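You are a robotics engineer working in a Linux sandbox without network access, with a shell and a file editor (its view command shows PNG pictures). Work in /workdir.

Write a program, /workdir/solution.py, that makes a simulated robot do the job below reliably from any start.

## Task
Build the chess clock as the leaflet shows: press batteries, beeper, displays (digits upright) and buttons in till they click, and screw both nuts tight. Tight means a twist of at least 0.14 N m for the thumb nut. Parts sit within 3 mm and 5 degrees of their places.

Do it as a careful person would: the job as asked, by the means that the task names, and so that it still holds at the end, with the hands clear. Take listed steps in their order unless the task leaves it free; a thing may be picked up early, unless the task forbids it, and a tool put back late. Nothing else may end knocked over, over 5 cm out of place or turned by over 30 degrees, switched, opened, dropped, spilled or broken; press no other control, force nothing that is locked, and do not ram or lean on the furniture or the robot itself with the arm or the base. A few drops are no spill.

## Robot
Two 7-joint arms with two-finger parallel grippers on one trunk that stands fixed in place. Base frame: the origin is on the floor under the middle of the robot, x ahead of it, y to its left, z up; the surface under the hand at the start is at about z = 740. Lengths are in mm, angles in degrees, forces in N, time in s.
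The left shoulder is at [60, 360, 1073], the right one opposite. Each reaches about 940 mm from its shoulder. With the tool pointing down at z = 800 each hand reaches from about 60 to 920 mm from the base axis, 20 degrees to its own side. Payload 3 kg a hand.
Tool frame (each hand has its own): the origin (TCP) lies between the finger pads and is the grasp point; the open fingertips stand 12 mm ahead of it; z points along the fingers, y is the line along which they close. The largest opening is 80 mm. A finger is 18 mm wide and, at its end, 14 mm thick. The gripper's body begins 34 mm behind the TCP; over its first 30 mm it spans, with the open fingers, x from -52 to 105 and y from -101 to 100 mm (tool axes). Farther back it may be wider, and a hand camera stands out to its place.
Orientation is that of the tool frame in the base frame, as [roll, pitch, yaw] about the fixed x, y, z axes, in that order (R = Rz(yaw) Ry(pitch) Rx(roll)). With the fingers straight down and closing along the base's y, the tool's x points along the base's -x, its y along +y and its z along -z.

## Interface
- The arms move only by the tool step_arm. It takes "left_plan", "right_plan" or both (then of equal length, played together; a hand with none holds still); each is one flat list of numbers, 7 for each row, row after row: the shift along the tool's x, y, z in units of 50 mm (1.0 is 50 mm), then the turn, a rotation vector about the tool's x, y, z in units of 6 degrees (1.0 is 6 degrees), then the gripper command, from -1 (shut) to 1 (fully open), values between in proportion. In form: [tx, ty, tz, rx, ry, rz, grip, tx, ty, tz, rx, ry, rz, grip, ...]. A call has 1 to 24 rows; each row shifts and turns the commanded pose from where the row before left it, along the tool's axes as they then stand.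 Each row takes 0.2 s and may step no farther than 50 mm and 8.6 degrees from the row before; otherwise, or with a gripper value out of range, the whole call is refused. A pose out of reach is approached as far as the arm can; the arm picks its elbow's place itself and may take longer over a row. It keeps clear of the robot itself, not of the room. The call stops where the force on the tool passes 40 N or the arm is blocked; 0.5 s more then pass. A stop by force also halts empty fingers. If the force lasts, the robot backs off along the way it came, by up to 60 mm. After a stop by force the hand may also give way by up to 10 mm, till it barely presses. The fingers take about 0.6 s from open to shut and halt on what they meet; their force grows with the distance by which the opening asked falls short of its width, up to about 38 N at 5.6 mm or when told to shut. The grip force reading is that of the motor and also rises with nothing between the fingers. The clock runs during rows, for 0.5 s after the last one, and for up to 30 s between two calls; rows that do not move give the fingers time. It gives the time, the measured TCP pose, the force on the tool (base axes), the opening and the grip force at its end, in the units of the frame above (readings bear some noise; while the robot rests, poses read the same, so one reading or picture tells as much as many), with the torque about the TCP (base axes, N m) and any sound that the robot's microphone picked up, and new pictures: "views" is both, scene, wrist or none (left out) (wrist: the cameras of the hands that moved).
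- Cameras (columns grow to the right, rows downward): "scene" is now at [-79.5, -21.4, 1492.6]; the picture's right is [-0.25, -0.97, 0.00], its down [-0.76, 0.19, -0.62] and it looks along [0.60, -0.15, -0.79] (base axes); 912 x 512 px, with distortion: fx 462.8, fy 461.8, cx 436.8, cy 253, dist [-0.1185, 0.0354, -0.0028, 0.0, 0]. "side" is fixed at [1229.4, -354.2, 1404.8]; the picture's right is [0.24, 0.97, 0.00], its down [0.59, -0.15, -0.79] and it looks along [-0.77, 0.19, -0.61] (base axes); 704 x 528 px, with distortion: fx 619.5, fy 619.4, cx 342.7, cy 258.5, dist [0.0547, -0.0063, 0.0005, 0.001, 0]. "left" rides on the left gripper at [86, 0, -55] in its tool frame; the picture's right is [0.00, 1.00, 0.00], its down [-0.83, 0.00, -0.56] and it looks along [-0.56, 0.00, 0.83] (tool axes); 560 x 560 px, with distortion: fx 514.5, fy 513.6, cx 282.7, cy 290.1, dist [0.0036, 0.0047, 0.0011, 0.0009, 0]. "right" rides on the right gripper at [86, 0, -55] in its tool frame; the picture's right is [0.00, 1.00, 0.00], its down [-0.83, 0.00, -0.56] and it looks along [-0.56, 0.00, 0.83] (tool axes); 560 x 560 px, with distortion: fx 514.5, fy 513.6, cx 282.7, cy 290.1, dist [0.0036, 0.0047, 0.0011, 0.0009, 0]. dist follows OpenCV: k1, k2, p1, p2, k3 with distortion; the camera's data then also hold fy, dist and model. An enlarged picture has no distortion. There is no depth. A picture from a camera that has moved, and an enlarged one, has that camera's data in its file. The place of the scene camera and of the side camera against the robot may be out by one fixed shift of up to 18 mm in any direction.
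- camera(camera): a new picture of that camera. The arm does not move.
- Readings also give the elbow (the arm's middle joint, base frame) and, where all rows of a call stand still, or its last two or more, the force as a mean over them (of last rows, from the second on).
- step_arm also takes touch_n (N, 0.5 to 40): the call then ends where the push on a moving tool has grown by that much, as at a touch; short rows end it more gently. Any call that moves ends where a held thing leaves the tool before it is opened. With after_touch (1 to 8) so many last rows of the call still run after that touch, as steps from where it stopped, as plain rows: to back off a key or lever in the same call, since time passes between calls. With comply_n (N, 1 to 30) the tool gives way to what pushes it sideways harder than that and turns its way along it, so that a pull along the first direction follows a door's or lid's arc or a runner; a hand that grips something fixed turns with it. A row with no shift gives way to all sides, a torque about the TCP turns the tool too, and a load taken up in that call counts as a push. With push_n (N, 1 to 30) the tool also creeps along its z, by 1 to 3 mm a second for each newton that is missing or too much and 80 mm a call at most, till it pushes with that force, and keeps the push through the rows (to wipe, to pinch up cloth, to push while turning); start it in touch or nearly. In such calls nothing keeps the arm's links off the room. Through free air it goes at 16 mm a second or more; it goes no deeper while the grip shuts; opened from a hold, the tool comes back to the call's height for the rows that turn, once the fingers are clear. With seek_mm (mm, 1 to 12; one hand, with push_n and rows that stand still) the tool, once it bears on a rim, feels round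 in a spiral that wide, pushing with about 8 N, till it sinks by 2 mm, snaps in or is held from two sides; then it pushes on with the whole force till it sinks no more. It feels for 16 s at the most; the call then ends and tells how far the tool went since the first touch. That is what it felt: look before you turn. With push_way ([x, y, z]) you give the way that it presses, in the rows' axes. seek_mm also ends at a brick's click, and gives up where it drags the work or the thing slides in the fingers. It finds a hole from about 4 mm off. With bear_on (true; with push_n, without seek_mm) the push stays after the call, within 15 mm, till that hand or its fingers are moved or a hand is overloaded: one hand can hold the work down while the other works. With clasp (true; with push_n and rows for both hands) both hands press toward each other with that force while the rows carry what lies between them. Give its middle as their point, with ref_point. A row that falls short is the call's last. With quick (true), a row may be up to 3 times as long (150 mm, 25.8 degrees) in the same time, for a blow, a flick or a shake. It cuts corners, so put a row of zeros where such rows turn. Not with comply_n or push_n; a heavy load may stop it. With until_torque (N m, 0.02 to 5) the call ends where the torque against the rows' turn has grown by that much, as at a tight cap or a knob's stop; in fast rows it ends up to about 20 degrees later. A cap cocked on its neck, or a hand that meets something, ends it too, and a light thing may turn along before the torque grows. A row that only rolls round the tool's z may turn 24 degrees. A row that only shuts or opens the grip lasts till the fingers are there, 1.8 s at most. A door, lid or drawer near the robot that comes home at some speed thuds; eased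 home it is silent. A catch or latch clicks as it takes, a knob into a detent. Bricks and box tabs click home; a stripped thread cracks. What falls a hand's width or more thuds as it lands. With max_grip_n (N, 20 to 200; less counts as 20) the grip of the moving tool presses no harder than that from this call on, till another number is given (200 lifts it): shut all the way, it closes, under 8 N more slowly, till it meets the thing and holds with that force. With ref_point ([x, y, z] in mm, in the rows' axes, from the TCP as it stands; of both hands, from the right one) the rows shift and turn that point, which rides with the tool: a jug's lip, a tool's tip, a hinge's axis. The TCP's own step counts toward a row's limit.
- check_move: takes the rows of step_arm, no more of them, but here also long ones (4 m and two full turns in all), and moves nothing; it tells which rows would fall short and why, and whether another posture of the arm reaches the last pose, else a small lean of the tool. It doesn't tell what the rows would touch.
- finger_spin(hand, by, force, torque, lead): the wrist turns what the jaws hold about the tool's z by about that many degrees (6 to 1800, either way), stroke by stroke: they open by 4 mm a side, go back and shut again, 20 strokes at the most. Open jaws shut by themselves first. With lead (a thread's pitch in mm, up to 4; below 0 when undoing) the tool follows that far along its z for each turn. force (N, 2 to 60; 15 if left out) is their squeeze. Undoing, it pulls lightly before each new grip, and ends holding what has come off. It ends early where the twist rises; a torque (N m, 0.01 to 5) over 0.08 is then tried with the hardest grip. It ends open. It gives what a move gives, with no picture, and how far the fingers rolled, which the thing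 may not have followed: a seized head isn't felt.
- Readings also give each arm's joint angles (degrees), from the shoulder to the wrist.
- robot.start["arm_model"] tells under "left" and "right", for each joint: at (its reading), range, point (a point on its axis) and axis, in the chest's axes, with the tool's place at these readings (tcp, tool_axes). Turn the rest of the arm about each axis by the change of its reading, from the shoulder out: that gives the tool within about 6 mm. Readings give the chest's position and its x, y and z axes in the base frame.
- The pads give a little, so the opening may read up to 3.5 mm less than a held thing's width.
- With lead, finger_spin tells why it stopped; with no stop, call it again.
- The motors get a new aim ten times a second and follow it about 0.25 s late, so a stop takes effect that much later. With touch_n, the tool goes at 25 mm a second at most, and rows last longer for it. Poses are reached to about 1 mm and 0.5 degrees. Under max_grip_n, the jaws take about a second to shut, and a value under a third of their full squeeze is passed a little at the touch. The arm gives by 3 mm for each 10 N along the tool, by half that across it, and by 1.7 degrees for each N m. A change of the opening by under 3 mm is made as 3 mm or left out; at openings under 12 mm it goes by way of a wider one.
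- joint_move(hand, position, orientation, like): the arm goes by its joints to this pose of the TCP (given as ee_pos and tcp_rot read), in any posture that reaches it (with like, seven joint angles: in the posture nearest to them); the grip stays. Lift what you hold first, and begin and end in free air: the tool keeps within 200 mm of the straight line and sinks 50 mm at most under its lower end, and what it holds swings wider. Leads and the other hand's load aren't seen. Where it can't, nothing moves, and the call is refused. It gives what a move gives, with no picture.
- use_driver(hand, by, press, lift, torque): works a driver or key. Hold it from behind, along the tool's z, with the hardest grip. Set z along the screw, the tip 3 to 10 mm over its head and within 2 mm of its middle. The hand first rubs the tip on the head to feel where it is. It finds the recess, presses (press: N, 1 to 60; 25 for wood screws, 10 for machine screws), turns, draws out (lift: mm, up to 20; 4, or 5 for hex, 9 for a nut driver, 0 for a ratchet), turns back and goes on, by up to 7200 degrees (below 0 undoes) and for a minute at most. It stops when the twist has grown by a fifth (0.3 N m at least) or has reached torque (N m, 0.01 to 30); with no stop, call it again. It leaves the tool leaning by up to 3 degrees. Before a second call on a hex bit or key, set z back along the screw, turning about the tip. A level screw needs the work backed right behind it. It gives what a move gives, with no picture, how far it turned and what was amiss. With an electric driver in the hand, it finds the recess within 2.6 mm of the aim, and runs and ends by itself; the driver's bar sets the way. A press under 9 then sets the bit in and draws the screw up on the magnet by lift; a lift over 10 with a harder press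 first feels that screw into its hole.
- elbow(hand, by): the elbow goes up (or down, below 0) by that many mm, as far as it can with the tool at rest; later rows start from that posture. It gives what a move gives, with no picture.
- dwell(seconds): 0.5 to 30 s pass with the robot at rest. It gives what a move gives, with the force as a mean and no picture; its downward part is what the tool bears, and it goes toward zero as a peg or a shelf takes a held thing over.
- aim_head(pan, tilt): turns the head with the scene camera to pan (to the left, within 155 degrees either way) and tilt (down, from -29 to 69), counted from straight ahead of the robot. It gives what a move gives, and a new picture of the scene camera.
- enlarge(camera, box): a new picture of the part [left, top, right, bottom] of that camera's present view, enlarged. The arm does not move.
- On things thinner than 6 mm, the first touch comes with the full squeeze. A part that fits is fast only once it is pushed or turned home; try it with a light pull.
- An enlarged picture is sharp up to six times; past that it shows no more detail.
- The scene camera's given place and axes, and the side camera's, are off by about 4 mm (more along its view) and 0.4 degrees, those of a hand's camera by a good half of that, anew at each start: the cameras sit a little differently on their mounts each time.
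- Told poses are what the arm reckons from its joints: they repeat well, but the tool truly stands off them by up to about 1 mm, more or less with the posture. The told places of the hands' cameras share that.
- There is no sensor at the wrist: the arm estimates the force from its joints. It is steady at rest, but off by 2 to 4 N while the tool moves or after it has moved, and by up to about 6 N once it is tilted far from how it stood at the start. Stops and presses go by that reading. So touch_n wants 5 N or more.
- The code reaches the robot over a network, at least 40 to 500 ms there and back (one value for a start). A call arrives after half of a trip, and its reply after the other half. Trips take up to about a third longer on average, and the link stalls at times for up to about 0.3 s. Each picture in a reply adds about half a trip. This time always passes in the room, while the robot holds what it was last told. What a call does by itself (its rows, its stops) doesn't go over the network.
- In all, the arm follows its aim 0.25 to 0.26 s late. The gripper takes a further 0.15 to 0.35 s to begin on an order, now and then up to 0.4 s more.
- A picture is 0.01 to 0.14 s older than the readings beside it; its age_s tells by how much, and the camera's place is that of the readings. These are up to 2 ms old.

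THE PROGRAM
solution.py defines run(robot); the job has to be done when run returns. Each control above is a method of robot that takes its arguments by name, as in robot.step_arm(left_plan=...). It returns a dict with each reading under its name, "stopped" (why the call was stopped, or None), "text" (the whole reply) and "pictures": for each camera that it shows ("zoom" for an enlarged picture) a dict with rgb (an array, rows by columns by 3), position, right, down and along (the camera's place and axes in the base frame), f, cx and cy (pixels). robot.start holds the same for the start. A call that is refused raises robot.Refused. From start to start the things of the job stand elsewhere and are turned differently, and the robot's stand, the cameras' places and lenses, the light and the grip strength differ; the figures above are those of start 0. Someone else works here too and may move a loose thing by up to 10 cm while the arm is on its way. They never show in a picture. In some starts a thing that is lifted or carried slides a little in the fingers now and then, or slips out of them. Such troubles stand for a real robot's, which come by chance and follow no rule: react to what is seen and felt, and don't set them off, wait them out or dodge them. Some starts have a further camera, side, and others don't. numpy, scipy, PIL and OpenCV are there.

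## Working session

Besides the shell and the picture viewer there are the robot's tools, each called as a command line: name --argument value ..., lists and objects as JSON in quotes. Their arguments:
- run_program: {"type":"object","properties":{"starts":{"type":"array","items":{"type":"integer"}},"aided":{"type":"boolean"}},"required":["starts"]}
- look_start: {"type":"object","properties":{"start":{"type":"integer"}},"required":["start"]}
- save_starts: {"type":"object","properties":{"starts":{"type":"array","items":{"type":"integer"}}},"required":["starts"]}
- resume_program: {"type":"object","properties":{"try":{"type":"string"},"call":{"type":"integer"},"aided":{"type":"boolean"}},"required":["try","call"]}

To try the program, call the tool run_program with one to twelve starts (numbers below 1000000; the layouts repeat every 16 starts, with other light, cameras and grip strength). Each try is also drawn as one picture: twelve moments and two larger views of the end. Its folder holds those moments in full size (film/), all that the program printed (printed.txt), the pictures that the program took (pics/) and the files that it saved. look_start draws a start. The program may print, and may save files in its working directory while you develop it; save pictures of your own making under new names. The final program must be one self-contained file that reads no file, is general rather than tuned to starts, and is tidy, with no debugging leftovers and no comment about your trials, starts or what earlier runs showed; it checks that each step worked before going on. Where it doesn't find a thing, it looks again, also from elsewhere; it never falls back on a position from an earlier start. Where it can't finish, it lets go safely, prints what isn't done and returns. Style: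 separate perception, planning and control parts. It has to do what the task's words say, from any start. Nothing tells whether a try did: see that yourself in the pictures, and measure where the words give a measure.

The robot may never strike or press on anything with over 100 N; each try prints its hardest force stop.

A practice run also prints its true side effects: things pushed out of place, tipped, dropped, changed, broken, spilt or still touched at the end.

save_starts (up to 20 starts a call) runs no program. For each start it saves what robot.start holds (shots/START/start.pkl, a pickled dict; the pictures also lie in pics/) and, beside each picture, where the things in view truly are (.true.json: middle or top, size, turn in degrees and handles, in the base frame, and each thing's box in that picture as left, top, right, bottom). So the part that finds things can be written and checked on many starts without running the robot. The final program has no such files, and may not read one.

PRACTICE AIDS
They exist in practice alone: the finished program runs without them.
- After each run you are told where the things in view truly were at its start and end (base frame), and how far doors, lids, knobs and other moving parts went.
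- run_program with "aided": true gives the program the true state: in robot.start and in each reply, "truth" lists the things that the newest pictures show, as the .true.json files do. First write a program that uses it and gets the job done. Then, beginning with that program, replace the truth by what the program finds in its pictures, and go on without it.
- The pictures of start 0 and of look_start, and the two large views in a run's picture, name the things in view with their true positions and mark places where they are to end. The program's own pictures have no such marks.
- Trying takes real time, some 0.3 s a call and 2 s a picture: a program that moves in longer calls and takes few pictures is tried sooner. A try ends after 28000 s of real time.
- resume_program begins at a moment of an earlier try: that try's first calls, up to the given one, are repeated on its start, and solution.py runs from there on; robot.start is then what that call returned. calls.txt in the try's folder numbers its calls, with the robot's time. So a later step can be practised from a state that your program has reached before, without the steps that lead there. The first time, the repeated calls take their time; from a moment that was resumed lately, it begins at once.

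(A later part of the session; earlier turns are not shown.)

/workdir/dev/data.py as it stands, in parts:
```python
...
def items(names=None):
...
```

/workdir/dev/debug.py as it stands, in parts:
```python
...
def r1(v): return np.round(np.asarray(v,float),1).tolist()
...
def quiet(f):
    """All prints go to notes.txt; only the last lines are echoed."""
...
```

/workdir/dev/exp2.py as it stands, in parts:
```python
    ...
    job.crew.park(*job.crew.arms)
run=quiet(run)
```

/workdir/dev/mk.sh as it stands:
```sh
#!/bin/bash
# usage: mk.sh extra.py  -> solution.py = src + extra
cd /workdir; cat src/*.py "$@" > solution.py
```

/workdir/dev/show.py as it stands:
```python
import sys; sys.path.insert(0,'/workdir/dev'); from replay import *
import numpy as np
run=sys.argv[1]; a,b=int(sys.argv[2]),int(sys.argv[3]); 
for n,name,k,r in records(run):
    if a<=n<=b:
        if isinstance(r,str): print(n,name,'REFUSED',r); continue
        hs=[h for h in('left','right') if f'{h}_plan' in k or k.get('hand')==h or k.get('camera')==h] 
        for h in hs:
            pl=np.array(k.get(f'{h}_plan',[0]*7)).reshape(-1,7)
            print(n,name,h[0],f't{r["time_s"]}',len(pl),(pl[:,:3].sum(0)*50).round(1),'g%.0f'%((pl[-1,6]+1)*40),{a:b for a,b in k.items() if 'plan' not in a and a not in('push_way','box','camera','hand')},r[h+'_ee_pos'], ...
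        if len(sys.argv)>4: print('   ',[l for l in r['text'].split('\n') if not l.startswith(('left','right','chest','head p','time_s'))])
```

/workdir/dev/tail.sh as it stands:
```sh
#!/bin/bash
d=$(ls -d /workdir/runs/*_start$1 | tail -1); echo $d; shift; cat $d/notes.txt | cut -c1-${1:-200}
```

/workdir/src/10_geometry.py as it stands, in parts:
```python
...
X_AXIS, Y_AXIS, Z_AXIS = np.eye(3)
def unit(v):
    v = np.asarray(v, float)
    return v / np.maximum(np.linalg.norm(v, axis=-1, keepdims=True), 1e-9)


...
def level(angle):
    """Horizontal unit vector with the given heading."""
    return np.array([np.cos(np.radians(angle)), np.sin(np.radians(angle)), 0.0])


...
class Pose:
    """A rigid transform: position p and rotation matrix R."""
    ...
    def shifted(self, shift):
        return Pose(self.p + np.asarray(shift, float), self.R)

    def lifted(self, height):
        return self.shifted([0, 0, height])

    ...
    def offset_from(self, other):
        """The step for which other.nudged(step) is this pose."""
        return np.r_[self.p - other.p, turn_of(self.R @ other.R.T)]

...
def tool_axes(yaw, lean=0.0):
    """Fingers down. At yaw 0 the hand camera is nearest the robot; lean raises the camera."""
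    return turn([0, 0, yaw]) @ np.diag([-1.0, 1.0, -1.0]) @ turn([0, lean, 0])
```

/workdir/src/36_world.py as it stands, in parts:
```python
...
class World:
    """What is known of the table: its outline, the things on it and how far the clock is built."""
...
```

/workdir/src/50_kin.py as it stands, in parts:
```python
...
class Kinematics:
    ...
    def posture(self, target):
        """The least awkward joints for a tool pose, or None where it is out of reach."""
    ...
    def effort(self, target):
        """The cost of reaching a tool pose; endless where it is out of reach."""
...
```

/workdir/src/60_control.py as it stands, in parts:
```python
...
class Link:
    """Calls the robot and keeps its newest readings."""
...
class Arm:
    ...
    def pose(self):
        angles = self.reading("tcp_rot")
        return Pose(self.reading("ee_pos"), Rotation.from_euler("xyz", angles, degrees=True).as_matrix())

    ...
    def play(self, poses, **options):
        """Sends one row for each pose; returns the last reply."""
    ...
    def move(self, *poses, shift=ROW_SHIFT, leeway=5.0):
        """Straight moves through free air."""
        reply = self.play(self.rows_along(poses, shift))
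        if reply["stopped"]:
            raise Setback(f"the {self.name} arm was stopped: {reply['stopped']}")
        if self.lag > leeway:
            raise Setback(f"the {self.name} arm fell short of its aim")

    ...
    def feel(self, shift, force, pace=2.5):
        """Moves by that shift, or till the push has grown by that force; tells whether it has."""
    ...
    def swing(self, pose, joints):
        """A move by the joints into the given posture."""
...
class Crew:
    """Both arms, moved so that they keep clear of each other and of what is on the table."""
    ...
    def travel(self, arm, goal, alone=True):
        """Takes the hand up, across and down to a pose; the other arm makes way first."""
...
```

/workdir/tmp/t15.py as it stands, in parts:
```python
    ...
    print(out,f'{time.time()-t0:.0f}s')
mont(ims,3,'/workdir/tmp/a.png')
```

```bash
cd /workdir && sed -i 's/        for h in hs:/        for h in hs if "time_s" in r else ():/' dev/show.py; python3 dev/show.py runs/016_start4 76 90 | cut -c1-170; python3 dev/show.py runs/016_start4 116 134 | cut -c1-170; cat > dev/m.py <<'E'
import sys,cv2,glob,numpy as np
# m.py height width files... : flow montage into tmp/a.png
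H,Wd=int(sys.argv[1]),int(sys.argv[2]); rows=[[]]
for f in sys.argv[3:]:
    i=cv2.imread(f); i=cv2.resize(i,(i.shape[1]*H//i.shape[0],H),interpolation=cv2.INTER_AREA); cv2.putText(i,f.split('/')[-1][:-4],(3,14),0,.5,(0,255,0),1)
    if sum(x.shape[1] for x in rows[-1])+i.shape[1]>Wd and rows[-1]: rows.append([])
    rows[-1].append(i)
rows=[np.hstack(r) for r in rows]; w=max(r.shape[1] for r in rows)
cv2.imwrite('/workdir/tmp/a.png',np.vstack([np.pad(r,((0,0),(0,w-r.shape[1]),(0,0))) for r in rows]))
E
cd runs/016_start4; python3 ../../dev/m.py 480 1920 o0061* o0073* o0113* o0116* o0137* o0172*
```

```text
77 step_arm r t145.6 2 [-0.1 -0.  15. ] g0 {} [595.0, -30.7, 779.0] [-179.9, -0.2, -90.1] F [-0.8, 0.5, 2.7] T [-0.09, -0.06, 0.07] w 14.6  
78 step_arm r t146.7 1 [-0.  0.  7.] g0 {} [595.2, -30.4, 773.3] [-179.9, -0.2, -90.1] F [-1.6, 1.0, 2.6] T [-0.38, -0.07, -0.18] w 14.6  
79 step_arm r t148.0 2 [-0.3  0.1  0.4] g0 {} [595.0, -29.4, 771.9] [-179.9, -0.2, -90.1] F [-1.3, -0.1, 3.6] T [-0.25, -0.08, -0.08] w 14.6  
80 step_arm r t149.4 2 [ 0.4 -0.1 -0.6] g0 {} [595.0, -30.4, 773.1] [-179.9, -0.2, -90.1] F [-1.6, -0.2, 3.1] T [0.0, -0.12, 0.03] w 14.6  
81 step_arm r t150.7 2 [-0.3 -0.1  0.3] g0 {} [594.9, -30.4, 773.0] [-179.9, -0.2, -90.1] F [-1.6, -0.2, 3.1] T [-0.01, -0.11, 0.03] w 14.6  
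82 step_arm r t152.1 2 [-0.3 -0.1  0.2] g0 {} [595.2, -29.3, 771.9] [180.0, -0.7, -90.1] F [-0.4, -1.0, 2.8] T [-0.01, 0.09, 0.05] w 14.6  
83 step_arm r t154.1 5 [-0.1 -0.  11. ] g0 {'touch_n': 7} [595.7, -28.7, 768.1] [180.0, -0.7, -90.1] F [0.3, 1.6, 1.9] T [-0.22, 0.0, -0.07] w 14.8  stopped in row 5 (rig
84 step_arm r t155.9 5 [0. 0. 0.] g0 {'push_n': 12} [595.7, -28.6, 765.9] [-179.8, -0.5, -90.1] F [-1.0, 2.6, 11.5] T [-0.28, 0.03, -0.07] w 14.8  
85 step_arm r t157.3 2 [ 0.   0.  -3.2] g0 {} [595.6, -28.7, 766.4] [179.9, -0.3, -90.1] F [0.7, 2.0, 6.3] T [-0.1, 0.02, 0.21] w 14.8  
86 step_arm r t158.6 2 [ 0.   0.  -1.5] g0 {} [595.7, -28.4, 766.5] [179.8, -0.3, -90.1] F [-0.3, 2.9, 4.6] T [-0.1, 0.02, 0.21] w 14.8  
87 step_arm r t160.5 5 [0. 0. 0.] g0 {'push_n': 20} [595.8, -28.3, 764.9] [-180.0, -0.2, -90.1] F [-4.3, -1.3, 19.8] T [-0.19, 0.13, -0.03] w 14.8 snap 
88 step_arm r t161.8 2 [ 0.1  0.  -5. ] g0 {} [595.7, -28.4, 764.9] [179.8, -0.2, -90.1] F [0.0, 1.4, 10.1] T [-0.13, 0.21, -0.11] w 14.8  
89 step_arm r t163.1 2 [ 0.   0.  -1.8] g0 {} [595.7, -28.5, 764.8] [179.7, -0.3, -90.1] F [-0.2, 2.5, 6.3] T [-0.12, 0.23, -0.11] w 14.8  
90 step_arm r t165.1 1 [0. 0. 0.] g20 {} [595.7, -28.6, 764.6] [179.6, -0.1, -90.1] F [0.4, 0.2, 1.4] T [-0.14, 0.04, -0.1] w 19.7  
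117 step_arm l t206.1 2 [ 0.2  0.  15. ] g0 {} [593.1, 8.2, 786.7] [179.8, -0.3, 89.8] F [-0.4, -0.3, -0.8] T [0.02, -0.1, 0.01] w 13.2  
118 step_arm l t207.2 1 [-0. -0.  7.] g0 {} [593.4, 8.3, 779.0] [179.8, -0.3, 89.8] F [1.5, 0.7, 0.6] T [-0.03, 0.12, 0.04] w 13.2  
119 step_arm l t208.5 2 [ 0.1  1.  -0.1] g0 {} [594.3, 9.2, 779.0] [179.8, -0.3, 90.3] F [0.0, -1.9, -0.3] T [0.19, -0.04, -0.01] w 13.2  
120 step_arm l t209.8 2 [-0.5  0.4 -0.1] g0 {} [594.2, 8.3, 779.0] [179.8, -0.3, 90.3] F [-1.2, 0.3, -0.6] T [0.02, -0.14, -0.03] w 13.2  
121 step_arm l t211.2 2 [ 0.1  0.4 -0.1] g0 {} [595.3, 8.5, 779.7] [-179.8, -0.4, 89.9] F [1.0, -1.1, -0.3] T [0.06, 0.02, -0.12] w 13.2  
122 step_arm l t212.5 2 [-0.  -0.3  0.4] g0 {} [595.3, 8.5, 779.6] [-179.8, -0.4, 89.9] F [0.9, -1.0, -0.3] T [0.05, 0.01, -0.12] w 13.2  
123 step_arm l t214.4 9 [-0.1  0.1 21. ] g0 {'touch_n': 7} [595.6, 8.1, 776.6] [-179.9, 0.0, 90.1] F [-0.4, 0.2, 2.7] T [-0.1, -0.1, -0.13] w 13.2  stopped in row 4 (left
124 step_arm l t216.3 5 [0. 0. 0.] g0 {'push_n': 12} [595.7, 8.0, 774.1] [179.9, 0.5, 90.1] F [0.9, 1.1, 10.6] T [-0.43, 0.17, -0.08] w 13.2  
125 step_arm l t217.6 2 [ 0.  -0.  -2.6] g0 {} [596.0, 8.1, 774.1] [-179.9, -0.1, 90.2] F [3.4, -0.6, 5.9] T [-0.21, 0.17, -0.08] w 13.2  
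126 step_arm l t219.1 2 [ 0.  -0.  -1.1] g0 {} [595.4, 8.2, 774.2] [-179.8, -0.2, 90.2] F [2.3, -0.8, 3.1] T [-0.11, 0.07, -0.06] w 13.2  
127 step_arm l t221.0 5 [0. 0. 0.] g0 {'push_n': 20} [596.0, 8.5, 770.2] [-180.0, 0.0, 90.1] F [-3.1, 4.7, 19.3] T [-0.22, 0.12, -0.17] w 13.4  
128 step_arm l t222.3 2 [ 0.  -0.  -5.3] g0 {} [596.0, 8.5, 770.1] [179.9, 0.1, 90.1] F [1.1, 0.9, 10.0] T [-0.05, 0.11, -0.12] w 13.4  
129 step_arm l t223.6 2 [ 0.  -0.  -2.3] g0 {} [595.9, 8.5, 770.1] [179.9, 0.1, 90.1] F [3.9, -0.6, 3.6] T [-0.11, 0.07, -0.11] w 13.4  
130 step_arm l t225.5 5 [0. 0. 0.] g0 {'push_n': 30} [596.1, 7.8, 767.1] [179.9, -0.1, 90.1] F [-7.6, 5.8, 26.5] T [-0.06, -0.12, -0.07] w 13.4  
131 step_arm l t226.8 2 [ 0.  -0.  -7.6] g0 {} [595.8, 7.8, 767.1] [-180.0, -0.1, 90.1] F [0.4, -0.6, 10.8] T [-0.12, -0.09, -0.05] w 13.4  
132 step_arm l t228.2 2 [ 0.  -0.  -2.4] g0 {} [595.8, 7.8, 767.1] [-180.0, -0.1, 90.1] F [1.7, -1.7, 7.1] T [-0.12, -0.11, -0.05] w 13.4  
133 step_arm l t229.5 2 [ 0.  -0.  -1.2] g0 {} [595.8, 7.8, 767.1] [-180.0, -0.1, 90.1] F [2.8, -2.2, 5.0] T [-0.12, -0.11, -0.04] w 13.4  
134 step_arm l t231.8 1 [0. 0. 0.] g18 {} [595.8, 7.8, 767.1] [-179.8, -0.1, 90.1] F [0.9, -0.3, 3.2] T [-0.09, 0.05, -0.07] w 18.5  
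```

View /workdir/tmp/a.png

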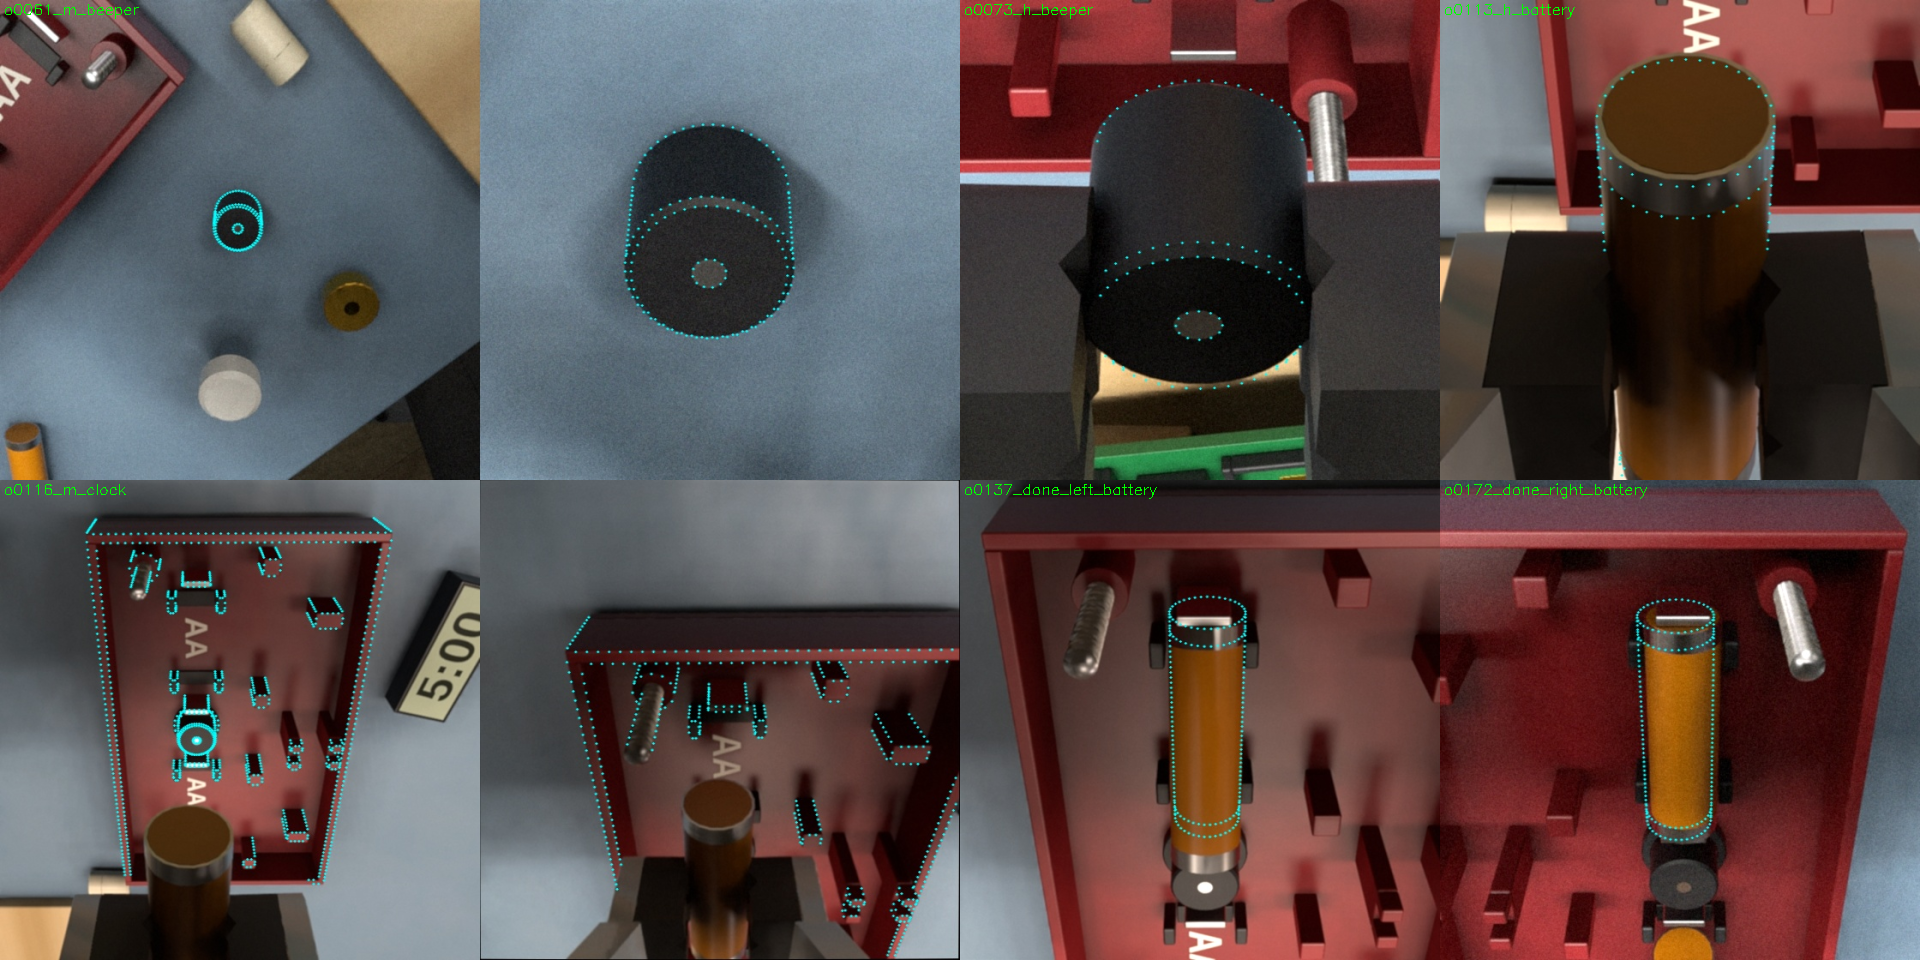

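```bash
cd /workdir && cat > dev/exp4.py <<'E'
def run(robot):
    W=World(); C=Crew(Link(robot),W); rng=np.random.default_rng(0); R={}
    def helix(T,h,amp,n,per,vz=0):
        return [T.shifted([*(amp*(1-(i+1)/n)*level(360*i/per))[:2],h*(1-(i+1)/n)+vz*(1-(i+1)/n)*(-1)**(i//2)]) for i in range(n)]
    for a in C.arms:
        for k in range(7):
            T=Pose([rng.uniform(500,700),rng.uniform(-60,60),850],tool_axes(rng.choice([-90,90,0])*1.0-25*a.side*(k%2)))
            if a.kinematics.effort(T)>8: continue
            C.travel(a,T.lifted(90))
            for name in('fast','slow','slow+fb','helix','helix+fb','helixflat','helix4'):
                a.move(T.shifted([*rng.uniform(-30,30,2),60]),T.lifted(25))
                if name=='fast': a.move(T,shift=8)
                if name.startswith('slow'): a.move(T.lifted(12),shift=8); a.move(T,shift=1)
                if name.startswith('helix'): a.move(T.lifted(8),shift=8)
                if name in('helix','helix+fb'): a.play(helix(T,8,2.5,24,6))
                if name=='helix4': a.play(helix(T,8,3,24,4))
                if name=='helixflat': a.play(helix(T,0,3,24,4,2))
                if name=='slow+fb': e=T.p-a.pose.p; U=T.shifted([*e[:2],0]); a.move(U.lifted(12),shift=8); a.move(U,shift=1)
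                if name=='helix+fb': e=T.p-a.pose.p; U=T.shifted([*e[:2],0]); a.move(U.lifted(8),shift=8); a.play(helix(U,8,2.5,24,6))
                out=unit((T.p-a.kinematics.shoulder)*[1,1,0]); B=np.array([out,np.cross(Z_AXIS,out),Z_AXIS])
                e1=B@(a.pose.p-T.p); a.feel(-3*Z_AXIS,9,1.0); e2=B@(a.pose.p-T.lifted(-3).p)
                R.setdefault(name,[]).append(np.r_[e1,e2,np.linalg.norm(T.offset_from(a.pose)[3:])])
    for n,l in R.items(): l=np.array(l); print(n,len(l),'mean',l.mean(0).round(2),'sd',l.std(0).round(2),'max',np.hypot(l[:,3],l[:,4]).max().round(2))
E
dev/mk.sh dev/exp4.py
```

```text
(no output)
```

run_program --starts '[4]' --aided true

```text
start 4: the program crashed; ended at 148 s after 61 calls; force stops 0; side effects: none; picture: runs/017_start4/film.png
truly, at the start (base frame, mm): clock case middle [610.0, -30.0, 764.0], turned -90.0 degrees; circuit board middle [599.0, 169.0, 763.0], turned -168.0 degrees; rocker bar middle [572.0, -230.0, 760.0], turned -90.0 degrees; clock cover middle [790.0, -337.0, 754.0], turned -30.0 degrees; white plunger middle [481.0, -50.0, 758.0], turned 117.0 degrees; black plunger middle [426.0, -258.0, 758.0], turned -174.0 degrees; battery middle [499.0, 58.0, 747.0], turned -48.0 degrees; battery middle [760.0, 169.0, 747.0], turned 135.0 degrees; beeper middle [516.0, -90.0, 747.0], turned 152.0 degrees; clock display middle [433.0, 202.0, 747.0], turned 110.0 degrees; clock display middle [698.0, 4.0, 747.0], turned 77.0 degrees; push button middle [760.0, -60.0, 746.0], turned -87.0 degrees; push button middle [541.0, -288.0, 754.0], turned -166.0 degrees; push button middle [548.0, -136.0, 746.0], turned -2.0 degrees; push button middle [690.0, -477.0, 746.0], turned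 -175.0 degrees; thumb nut middle [449.0, -437.0, 747.0], turned 173.0 degrees
truly, at the end (base frame, mm): clock case middle [610.0, -30.0, 764.0], turned -90.0 degrees; circuit board middle [599.0, 169.0, 763.0], turned -168.0 degrees; rocker bar middle [572.0, -230.0, 760.0], turned -90.0 degrees; clock cover middle [790.0, -337.0, 754.0], turned -30.0 degrees; white plunger middle [481.0, -50.0, 758.0], turned 117.0 degrees; black plunger middle [426.0, -258.0, 758.0], turned -174.0 degrees; battery middle [499.0, 58.0, 747.0], turned -48.0 degrees; battery middle [760.0, 169.0, 747.0], turned 135.0 degrees; beeper middle [516.0, -90.0, 747.0], turned 152.0 degrees; clock display middle [433.0, 202.0, 747.0], turned 110.0 degrees; clock display middle [698.0, 4.0, 747.0], turned 77.0 degrees; push button middle [760.0, -60.0, 746.0], turned -87.0 degrees; push button middle [541.0, -288.0, 754.0], turned -166.0 degrees; push button middle [548.0, -136.0, 746.0], turned -2.0 degrees; push button middle [690.0, -477.0, 746.0], turned -175.0 degrees; thumb nut middle [449.0, -437.0, 747.0], turned 173.0 degrees
Traceback (most recent call last):
  File "solution.py", line 2113, in run
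    a.move(T.shifted([*rng.uniform(-30,30,2),60]),T.lifted(25))
    ~~~~~~^^^^^^^^^^^^^^^^^^^^^^^^^^^^^^^^^^^^^^^^^^^^^^^^^^^^^
  File "solution.py", line 1762, in move
    raise Setback(f"the {self.name} arm fell short of its aim")
<run_path>.Setback: the left arm fell short of its aim
```

```bash
cd /workdir && python3 - <<'E'
p='/workdir/dev/exp4.py'; s=open(p).read()
s=s.replace("a.move(T.shifted([*rng.uniform(-30,30,2),60]),T.lifted(25))","a.move(T.shifted([*rng.uniform(-30,30,2),60]),T.lifted(25),leeway=99)\n                if a.lag>3: print('short',name,r1(a.aim.offset_from(a.pose)),a.joints,a.kinematics.posture(T).round()); a.swing(T.lifted(80),a.kinematics.posture(T.lifted(80))); continue")
s+="run=quiet(run)\n"
open(p,'w').write(s)
E
dev/mk.sh dev/debug.py dev/exp4.py
```

```text
(no output)
```

run_program --starts '[4]' --aided true

```text
start 4: the program ran to its end; ended at 1109 s after 454 calls; force stops 0; side effects: none; picture: runs/018_start4/film.png
truly, at the start (base frame, mm): clock case middle [610.0, -30.0, 764.0], turned -90.0 degrees; circuit board middle [599.0, 169.0, 763.0], turned -168.0 degrees; rocker bar middle [572.0, -230.0, 760.0], turned -90.0 degrees; clock cover middle [790.0, -337.0, 754.0], turned -30.0 degrees; white plunger middle [481.0, -50.0, 758.0], turned 117.0 degrees; black plunger middle [426.0, -258.0, 758.0], turned -174.0 degrees; battery middle [499.0, 58.0, 747.0], turned -48.0 degrees; battery middle [760.0, 169.0, 747.0], turned 135.0 degrees; beeper middle [516.0, -90.0, 747.0], turned 152.0 degrees; clock display middle [433.0, 202.0, 747.0], turned 110.0 degrees; clock display middle [698.0, 4.0, 747.0], turned 77.0 degrees; push button middle [760.0, -60.0, 746.0], turned -87.0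 degrees; push button middle [541.0, -288.0, 754.0], turned -166.0 degrees; push button middle [548.0, -136.0, 746.0], turned -2.0 degrees; push button middle [690.0, -477.0, 746.0], turned -175.0 degrees; thumb nut middle [449.0, -437.0, 747.0], turned 173.0 degrees
truly, at the end (base frame, mm): clock case middle [610.0, -30.0, 764.0], turned -90.0 degrees; circuit board middle [599.0, 169.0, 763.0], turned -168.0 degrees; rocker bar middle [572.0, -230.0, 760.0], turned -90.0 degrees; clock cover middle [790.0, -337.0, 754.0], turned -30.0 degrees; white plunger middle [481.0, -50.0, 758.0], turned 117.0 degrees; black plunger middle [426.0, -258.0, 758.0], turned -174.0 degrees; battery middle [499.0, 58.0, 747.0], turned -48.0 degrees; battery middle [760.0, 169.0, 747.0], turned 135.0 degrees; beeper middle [516.0, -90.0, 747.0], turned 152.0 degrees; clock display middle [433.0, 202.0, 747.0], turned 110.0 degrees; clock display middle [698.0, 4.0, 747.0], turned 77.0 degrees; push button middle [760.0, -60.0, 746.0], turned -87.0 degrees; push button middle [541.0, -288.0, 754.0], turned -166.0 degrees; push button middle [548.0, -136.0, 746.0], turned -2.0 degrees; push button middle [690.0, -477.0, 746.0], turned -175.0 degrees; thumb nut middle [449.0, -437.0, 747.0], turned 173.0 degrees
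helix+fb 14 mean [ 0.14 -0.03  2.74  0.29  0.02  2.52  0.19] sd [0.48 0.36 0.87 0.41 0.31 0.71 0.06] max 0.91
helixflat 9 mean [0.33 0.03 1.89 0.38 0.15 1.87 0.16] sd [0.25 0.57 0.65 0.22 0.67 0.48 0.06] max 1.19
helix4 14 mean [ 0.19 -0.08  1.91  0.21 -0.04  1.62  0.18] sd [0.3  0.69 0.94 0.28 0.66 0.84 0.06] max 1.47
```

```bash
cd /workdir && dev/tail.sh 4
```

```text
/workdir/runs/018_start4
short helix [-0.6, -0.7, -3.4, -0.0, 0.2, -0.1] [ 21.2  35.2  15.5  99.1 -12.2  47.3 -72.5] [ 34.  37.   1.  99.  -1.  44. -79.]
[51]  swing [21.2, 35.2, 15.5, 99.1, -12.2, 47.3, -72.5] [33.7, 29.5, 1.5, 98.3, -0.9, 52.2, -79.4]
short helixflat [-0.6, -0.3, -3.3, 0.1, -0.1, -0.1] [ 56.6  41.1 -30.1  93.9  24.9  51.9 107.1] [ 47.  41. -18.  94.  16.  47. 112.]
[93]  swing [56.6, 41.1, -30.1, 93.9, 24.9, 51.9, 107.1] [51.3, 34.5, -23.8, 93.5, 16.1, 55.3, 112.0]
short helix [-1.0, 0.2, -3.2, -0.1, 0.0, 0.1] [ 22.8  20.3   9.7 122.8  -5.6  37.4 -53.7] [ 31.  23.   1. 123.  -1.  34. -57.]
[148]  swing [22.8, 20.3, 9.7, 122.8, -5.6, 37.4, -53.7] [31.1, 14.2, 1.5, 122.3, -0.5, 43.5, -57.0]
short slow [0.3, 0.3, -3.1, 0.2, 0.1, -0.1] [ 48.2  41.5 -20.   89.5  16.8  51.8  87.5] [32. 42.  0. 90. -0. 48. 97.]
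[170]  swing [48.2, 41.5, -20.0, 89.5, 16.8, 51.8, 87.5] [31.5, 35.4, 0.4, 88.6, -0.3, 56.1, 97.0]
short fast [0.2, -0.8, -3.6, -0.2, 0.0, 0.1] [ 11.6  42.8  24.   88.4 -20.4  53.3 -47.8] [ 30.  43.   1.  89.  -1.  48. -59.]
[199]  swing [11.6, 42.8, 24.0, 88.4, -20.4, 53.3, -47.8] [30.0, 35.7, 1.1, 88.0, -0.8, 56.3, -58.6]
short helixflat [-1.0, 0.3, -3.6, -0.1, -0.0, 0.2] [  9.1  44.   27.8  87.8 -23.5  54.1 -70.6] [ 30.  43.   1.  89.  -1.  49. -83.]
[290]  swing [9.1, 44.0, 27.8, 87.8, -23.5, 54.1, -70.6] [30.4, 35.8, 1.2, 87.9, -0.9, 56.3, -83.1]
short helix [0.5, 0.4, -3.5, 0.1, 0.3, 0.2] [ 35.4  24.1  -1.9 116.3   0.9  39.4 -81.8] [ 32.  27.   1. 116.  -1.  37. -81.]
[346]  swing [35.4, 24.1, -1.9, 116.3, 0.9, 39.4, -81.8] [31.9, 18.9, 1.6, 115.2, -0.7, 45.9, -81.0]
short helixflat [0.0, -0.7, -3.6, 0.1, 0.0, -0.2] [ 48.5  24.7  -9.7 115.5   6.2  40.3  34.9] [ 38.  27.   1. 116.  -1.  37.  40.]
[387]  swing [48.5, 24.7, -9.7, 115.5, 6.2, 40.3, 34.9] [37.6, 19.1, 1.6, 114.9, -0.7, 46.0, 39.6]
short helixflat [-1.0, -0.0, -5.7, -0.2, 0.1, -0.1] [26.6 45.9  4.9 78.2 -4.1 55.9  7.2] [30. 48.  1. 79. -1. 53.  6.]
[418]  swing [26.6, 45.9, 4.9, 78.2, -4.1, 55.9, 7.2] [29.8, 41.9, 0.6, 77.4, -0.5, 60.7, 5.5]
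short helixflat [-0.9, 0.3, -3.2, 0.1, 0.0, -0.1] [ 62.5  36.  -27.6 101.3  21.4  48.  114.8] [ 65.  40. -30. 101.  26.  46. 112.]
[449]  swing [62.5, 36.0, -27.6, 101.3, 21.4, 48.0, 114.8] [72.3, 34.5, -39.7, 100.3, 26.3, 54.8, 112.0]
fast 13 mean [ 0.17 -0.22  1.32  0.19 -0.07  1.21  0.22] sd [0.38 0.55 1.07 0.46 0.43 1.08 0.08] max 1.24
slow 13 mean [ 0.14 -0.06  1.22  0.1  -0.05  0.95  0.21] sd [0.42 0.31 0.88 0.32 0.3  0.98 0.09] max 0.89
slow+fb 14 mean [ 0.09  0.08  1.62  0.14 -0.03  1.32  0.21] sd [0.34 0.32 1.01 0.37 0.34 1.01 0.07] max 0.94
helix 11 mean [ 0.25 -0.14  1.58  0.27 -0.11  1.41  0.2 ] sd [0.45 0.53 0.68 0.36 0.42 0.68 0.07] max 1.26
helix+fb 14 mean [ 0.14 -0.03  2.74  0.29  0.02  2.52  0.19] sd [0.48 0.36 0.87 0.41 0.31 0.71 0.06] max 0.91
helixflat 9 mean [0.33 0.03 1.89 0.38 0.15 1.87 0.16] sd [0.25 0.57 0.65 0.22 0.67 0.48 0.06] max 1.19
helix4 14 mean [ 0.19 -0.08  1.91  0.21 -0.04  1.62  0.18] sd [0.3  0.69 0.94 0.28 0.66 0.84 0.06] max 1.47
```

```bash
cd /workdir; wc -l src/*.py dev/*.py; cat src/00_head.py src/10_geometry.py src/20_shape.py
```

```text
    16 src/00_head.py
   105 src/10_geometry.py
   182 src/20_shape.py
   181 src/25_parts.py
    40 src/26_kinds.py
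    31 src/27_slots.py
    75 src/28_palette.py
   213 src/30_view.py
   163 src/32_search.py
    39 src/34_calibrate.py
   173 src/36_world.py
    90 src/50_kin.py
    86 src/52_grasps.py
   247 src/54_planner.py
   241 src/60_control.py
   120 src/62_inspector.py
   100 src/64_handler.py
    41 dev/base.py
    46 dev/collect.py
    10 dev/core.py
    53 dev/data.py
    85 dev/debug.py
    28 dev/exp1.py
    38 dev/exp2.py
    11 dev/exp3.py
    25 dev/exp4.py
     9 dev/m.py
    14 dev/maps.py
    88 dev/measure.py
    38 dev/models0.py
    10 dev/mont.py
    15 dev/rect.py
    32 dev/replay.py
    11 dev/show.py
  2656 total
"""Builds the chess clock of the leaflet with a two-armed robot.

Lengths are in mm, angles in degrees, forces in N.  The file has five parts: geometry,
shapes (what the parts look like), perception, planning and control; the job itself is
at the end.
"""

import copy
import functools
import itertools

import cv2
import numpy as np
from scipy.spatial.transform import Rotation


# ======================================================================================
# Geometry
# ======================================================================================

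X_AXIS, Y_AXIS, Z_AXIS = np.eye(3)


def unit(v):
    v = np.asarray(v, float)
    return v / np.maximum(np.linalg.norm(v, axis=-1, keepdims=True), 1e-9)


def turn(rotvec):
    """Rotation matrix of a rotation vector in degrees."""
    return Rotation.from_rotvec(np.asarray(rotvec, float), degrees=True).as_matrix()


def turn_of(rot):
    """Rotation vector, in degrees, of a rotation matrix."""
    return Rotation.from_matrix(rot).as_rotvec(degrees=True)


def angle_between(a, b):
    return float(np.degrees(np.arccos(np.clip(unit(a) @ unit(b), -1.0, 1.0))))


def wrap(angle, period=360.0):
    return (angle + period / 2) % period - period / 2


def heading(v):
    return float(np.degrees(np.arctan2(v[1], v[0])))


def level(angle):
    """Horizontal unit vector with the given heading."""
    return np.array([np.cos(np.radians(angle)), np.sin(np.radians(angle)), 0.0])


def shortest_turn(a, b):
    """The smallest rotation that takes direction a to direction b."""
    axis = np.cross(unit(a), unit(b))
    if np.linalg.norm(axis) < 1e-9:
        axis = np.cross(a, X_AXIS if abs(unit(a)[0]) < 0.9 else Y_AXIS)
    return turn(unit(axis) * angle_between(a, b))


class Pose:
    """A rigid transform: position p and rotation matrix R."""

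    def __init__(self, p=(0, 0, 0), rot=None):
        self.p = np.array(p, float)
        self.R = np.eye(3) if rot is None else np.array(rot, float)

    def __matmul__(self, other):
        return Pose(self.R @ other.p + self.p, self.R @ other.R)

    def __call__(self, points):
        return np.asarray(points, float) @ self.R.T + self.p

    def __repr__(self):
        return f"at {np.round(self.p, 1)}, turned {self.yaw:.1f}, tilted {self.tilt:.1f}"

    def inverse(self):
        return Pose(-self.R.T @ self.p, self.R.T)

    def shifted(self, shift):
        return Pose(self.p + np.asarray(shift, float), self.R)

    def lifted(self, height):
        return self.shifted([0, 0, height])

    def advanced(self, distance):
        """Shifted along its own z."""
        return self.shifted(self.R[:, 2] * distance)

    def nudged(self, step):
        """Shifted by step[:3] and turned about its own origin by step[3:] (outer axes)."""
        return Pose(self.p + step[:3], turn(step[3:]) @ self.R)

    def offset_from(self, other):
        """The step for which other.nudged(step) is this pose."""
        return np.r_[self.p - other.p, turn_of(self.R @ other.R.T)]

    def towards(self, other, share):
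        return self.nudged(other.offset_from(self) * share)

    @property
    def yaw(self):
        return heading(self.R[:, 0])

    @property
    def tilt(self):
        return angle_between(self.R[:, 2], Z_AXIS)


def flat_pose(p, yaw):
    return Pose(p, turn([0, 0, yaw]))


def tool_axes(yaw, lean=0.0):
    """Fingers down. At yaw 0 the hand camera is nearest the robot; lean raises the camera."""
    return turn([0, 0, yaw]) @ np.diag([-1.0, 1.0, -1.0]) @ turn([0, lean, 0])


# ======================================================================================
# Shapes: the edges, the bulk and the colours of every part, each in its own frame
# ======================================================================================


class Shape:
    """Sampled edges to match against pictures, and coloured boxes and upright rods as bulk."""

    def __init__(self, colour, spacing):
        self.colour, self.spacing = colour, spacing
        self.points, self.tangents = np.zeros((0, 3)), np.zeros((0, 3))
        self.curve_of = np.zeros(0, int)
        self.flanks = []                    # x, y, (radius, z), (radius, z)
        self.boxes = np.zeros((0, 2, 3))    # lowest and highest corner
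        self.rods = np.zeros((0, 5))        # x, y, radius, lowest z, highest z
        self.box_colours, self.rod_colours = [], []
        self.marks = []                     # a dark and a light point, to tell its ends apart

    def _curve(self, points, tangents):
        number = self.curve_of.max(initial=-1) + 1
        self.points = np.vstack([self.points, points])
        self.tangents = np.vstack([self.tangents, tangents])
        self.curve_of = np.r_[self.curve_of, np.full(len(points), number)]

    def _shares(self, length):
        count = max(2, int(round(length / self.spacing)))
        return (np.arange(count) + 1.0) / (count + 1)

    def line(self, a, b):
        a, b = np.array(a, float), np.array(b, float)
        shares = self._shares(np.linalg.norm(b - a))
        self._curve(a + shares[:, None] * (b - a), np.tile(unit(b - a), (len(shares), 1)))

    def rect(self, x, y, length, width, z, corner=0.0):
        dx, dy = length / 2, width / 2
        for side in (-1, 1):
            self.line([x - dx + corner, y + side * dy, z], [x + dx - corner, y + side * dy, z])
            self.line([x + side * dx, y - dy + corner, z], [x + side * dx, y + dy - corner, z])

    def ring(self, x, y, radius, z):
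        count = max(12, int(2 * np.pi * radius / self.spacing))
        angles = np.arange(count) * 2 * np.pi / count
        cos, sin, zero = np.cos(angles), np.sin(angles), np.zeros(count)
        self._curve(np.c_[x + radius * cos, y + radius * sin, zero + z], np.c_[-sin, cos, zero])

    def uprights(self, x, y, length, width, low, high):
        for sx, sy in itertools.product((-0.5, 0.5), repeat=2):
            self.line([x + sx * length, y + sy * width, low], [x + sx * length, y + sy * width, high])

    def box(self, x, y, length, width, low, high, colour=None):
        corners = [[x - length / 2, y - width / 2, low], [x + length / 2, y + width / 2, high]]
        self.boxes = np.concatenate([self.boxes, [corners]])
        self.box_colours.append(colour or self.colour)

    def rod(self, x, y, radius, low, high, colour=None):
        self.rods = np.vstack([self.rods, [x, y, radius, low, high]])
        self.rod_colours.append(colour or self.colour)

    def block(self, x, y, length, width, low, high, colour=None):
        """A box with its top and upright edges."""
        self.box(x, y, length, width, low, high, colour)
        self.rect(x, y, length, width, high)
        self.uprights(x, y, length, width, low, high)

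    def patch(self, x, y, length, width, z, colour):
        """A rectangle of another colour on a top face."""
        self.box(x, y, length, width, z - 0.05, z + 0.05, colour)
        self.rect(x, y, length, width, z)

    def spot(self, x, y, radius, z, colour):
        """A circle of another colour, or the mouth of a hole, on a top or bottom face."""
        self.rod(x, y, radius, z - 0.05, z + 0.05, colour)
        self.ring(x, y, radius, z)

    def lathe(self, x, y, profile, rims, colour=None):
        """A solid of revolution from (radius, z) corners, z rising; rims are those that show."""
        for index in rims:
            self.ring(x, y, *profile[index])
        for (r0, z0), (r1, z1) in zip(profile, profile[1:]):
            if z1 > z0:
                self.rod(x, y, min(r0, r1), z0, z1, colour)
            if z1 - z0 > 1.5:
                self.flanks.append((x, y, (r0, z0), (r1, z1)))

    def include(self, other, pose):
        """Adds another shape at a pose that is square to this one's axes, or nearly so."""
        for number in np.unique(other.curve_of):
            self._curve(pose(other.points[other.curve_of == number]),
                        other.tangents[other.curve_of == number] @ pose.R.T)
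        boxes = list(zip(other.boxes, other.box_colours))
        for (x, y, radius, low, high), colour in zip(other.rods, other.rod_colours):
            if pose.tilt < 10:
                self.rod(*pose([x, y, 0])[:2], radius, low + pose.p[2], high + pose.p[2], colour)
            else:
                boxes.append((np.array([[x, y, low], [x, y, high]]) + np.outer([-0.8, 0.8], [radius, radius, 0]), colour))
        for corners, colour in boxes:
            middle, size = pose(corners.mean(0)), np.abs(pose.R.round()) @ (corners[1] - corners[0])
            self.box(*middle[:2], *size[:2], middle[2] - size[2] / 2, middle[2] + size[2] / 2, colour)
        if pose.tilt < 10:
            self.flanks += [(*pose([x, y, 0])[:2], (r0, z0 + pose.p[2]), (r1, z1 + pose.p[2]))
                            for x, y, (r0, z0), (r1, z1) in other.flanks]

    def probes(self):
        """Points on the edges and corners, for measuring gaps."""
        corners = [list(itertools.product(*box.T)) for box in self.boxes]
        rims = [[x, y, z] + radius * level(angle) for x, y, radius, *heights in self.rods
                for z in heights for angle in range(0, 360, 45)]
        return np.vstack([self.points[::2], *corners, *rims])

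    def bounds(self):
        """The lowest and highest corner of a box round the whole shape."""
        x, y, radius, low, high = self.rods.T
        corners = np.vstack([*self.boxes, np.c_[x - radius, y - radius, low],
                             np.c_[x + radius, y + radius, high]])
        return corners.min(0), corners.max(0)

    @property
    def corners(self):
        return np.array(list(itertools.product(*zip(*self.bounds))))

    def edges(self, eye):
        """Points, tangents and curve numbers of all edges, with the flanks' outlines from eye."""
        points, tangents, curves = [self.points], [self.tangents], [self.curve_of]
        number = self.curve_of.max(initial=-1)
        for x, y, (r0, z0), (r1, z1) in self.flanks:
            sight = eye - [x, y, z0]
            slope = (r1 - r0) / (z1 - z0)
            cosine = (r0 + slope * sight[2]) / max(np.hypot(sight[0], sight[1]), 1e-6)
            shares = self._shares(z1 - z0)[:, None]
            for side in (-1, 1):
                number += 1
                if abs(cosine) < 0.9:
                    out = level(heading(sight) + side * np.degrees(np.arccos(cosine)))
                    a, b = [x, y, z0] + r0 * out, [x, y, z1] + r1 * out
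                    points.append(a + shares * (b - a))
                    tangents.append(np.tile(unit(b - a), (len(shares), 1)))
                    curves.append(np.full(len(shares), number))
        return np.vstack(points), np.vstack(tangents), np.concatenate(curves)

    def entries(self, eye, rays, skin=0.0):
        """For each ray and each solid, less its skin, how far along the ray it begins."""
        rays = np.where(np.abs(rays) < 1e-9, 1e-9, rays)
        low, high = self.boxes[:, 0] + skin - eye, self.boxes[:, 1] - skin - eye
        enter, leave = 0.0, np.where((low < high).all(1), np.inf, -np.inf)
        for axis in range(3):
            near, far = low[:, axis] / rays[:, axis, None], high[:, axis] / rays[:, axis, None]
            enter, leave = np.maximum(enter, np.minimum(near, far)), np.minimum(leave, np.maximum(near, far))
        boxes = np.where(enter < leave, enter, np.inf)
        start = eye[:2] - self.rods[:, :2]
        a = (rays[:, :2] ** 2).sum(1)[:, None]
        b = rays[:, :2] @ start.T
        square = b * b - a * ((start ** 2).sum(1) - (self.rods[:, 2] - skin) ** 2)
        root = np.sqrt(np.maximum(square, 0))
        low, high = self.rods[:, 3] + skin - eye[2], self.rods[:, 4] - skin - eye[2]
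        near, far = low / rays[:, 2:], high / rays[:, 2:]
        enter = np.maximum(np.maximum((-b - root) / a, np.minimum(near, far)), 0)
        leave = np.minimum((-b + root) / a, np.maximum(near, far))
        return np.hstack([boxes, np.where((enter < leave) & (low < high), enter, np.inf)])

    def hides(self, eye, points, skin=0.12):
        """Which points lie behind the bulk as seen from eye."""
        return (self.entries(eye, points - eye, skin) < 1).any(1)

    def colours_along(self, eye, rays):
        """The name of the colour that each ray meets; an empty one where it passes by."""
        entries = self.entries(eye, rays)
        names = np.array(self.box_colours + self.rod_colours)
        return np.where(np.isfinite(entries).any(1), names[entries.argmin(1)], "")

    def distance(self, points):
        """How far each point is from the bulk; below zero inside it."""
        middle, half = self.boxes.mean(1), (self.boxes[:, 1] - self.boxes[:, 0]) / 2
        beyond = np.abs(points[:, None] - middle) - half
        boxes = np.linalg.norm(np.maximum(beyond, 0), axis=2) + np.minimum(beyond.max(2), 0)
        radial = np.linalg.norm(points[:, None, :2] - self.rods[:, :2], axis=2) - self.rods[:, 2]
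        axial = np.maximum(self.rods[:, 3] - points[:, 2:], points[:, 2:] - self.rods[:, 4])
        rods = np.hypot(np.maximum(radial, 0), np.maximum(axial, 0)) + np.minimum(np.maximum(radial, axial), 0)
        return np.hstack([boxes, rods]).min(1)
```

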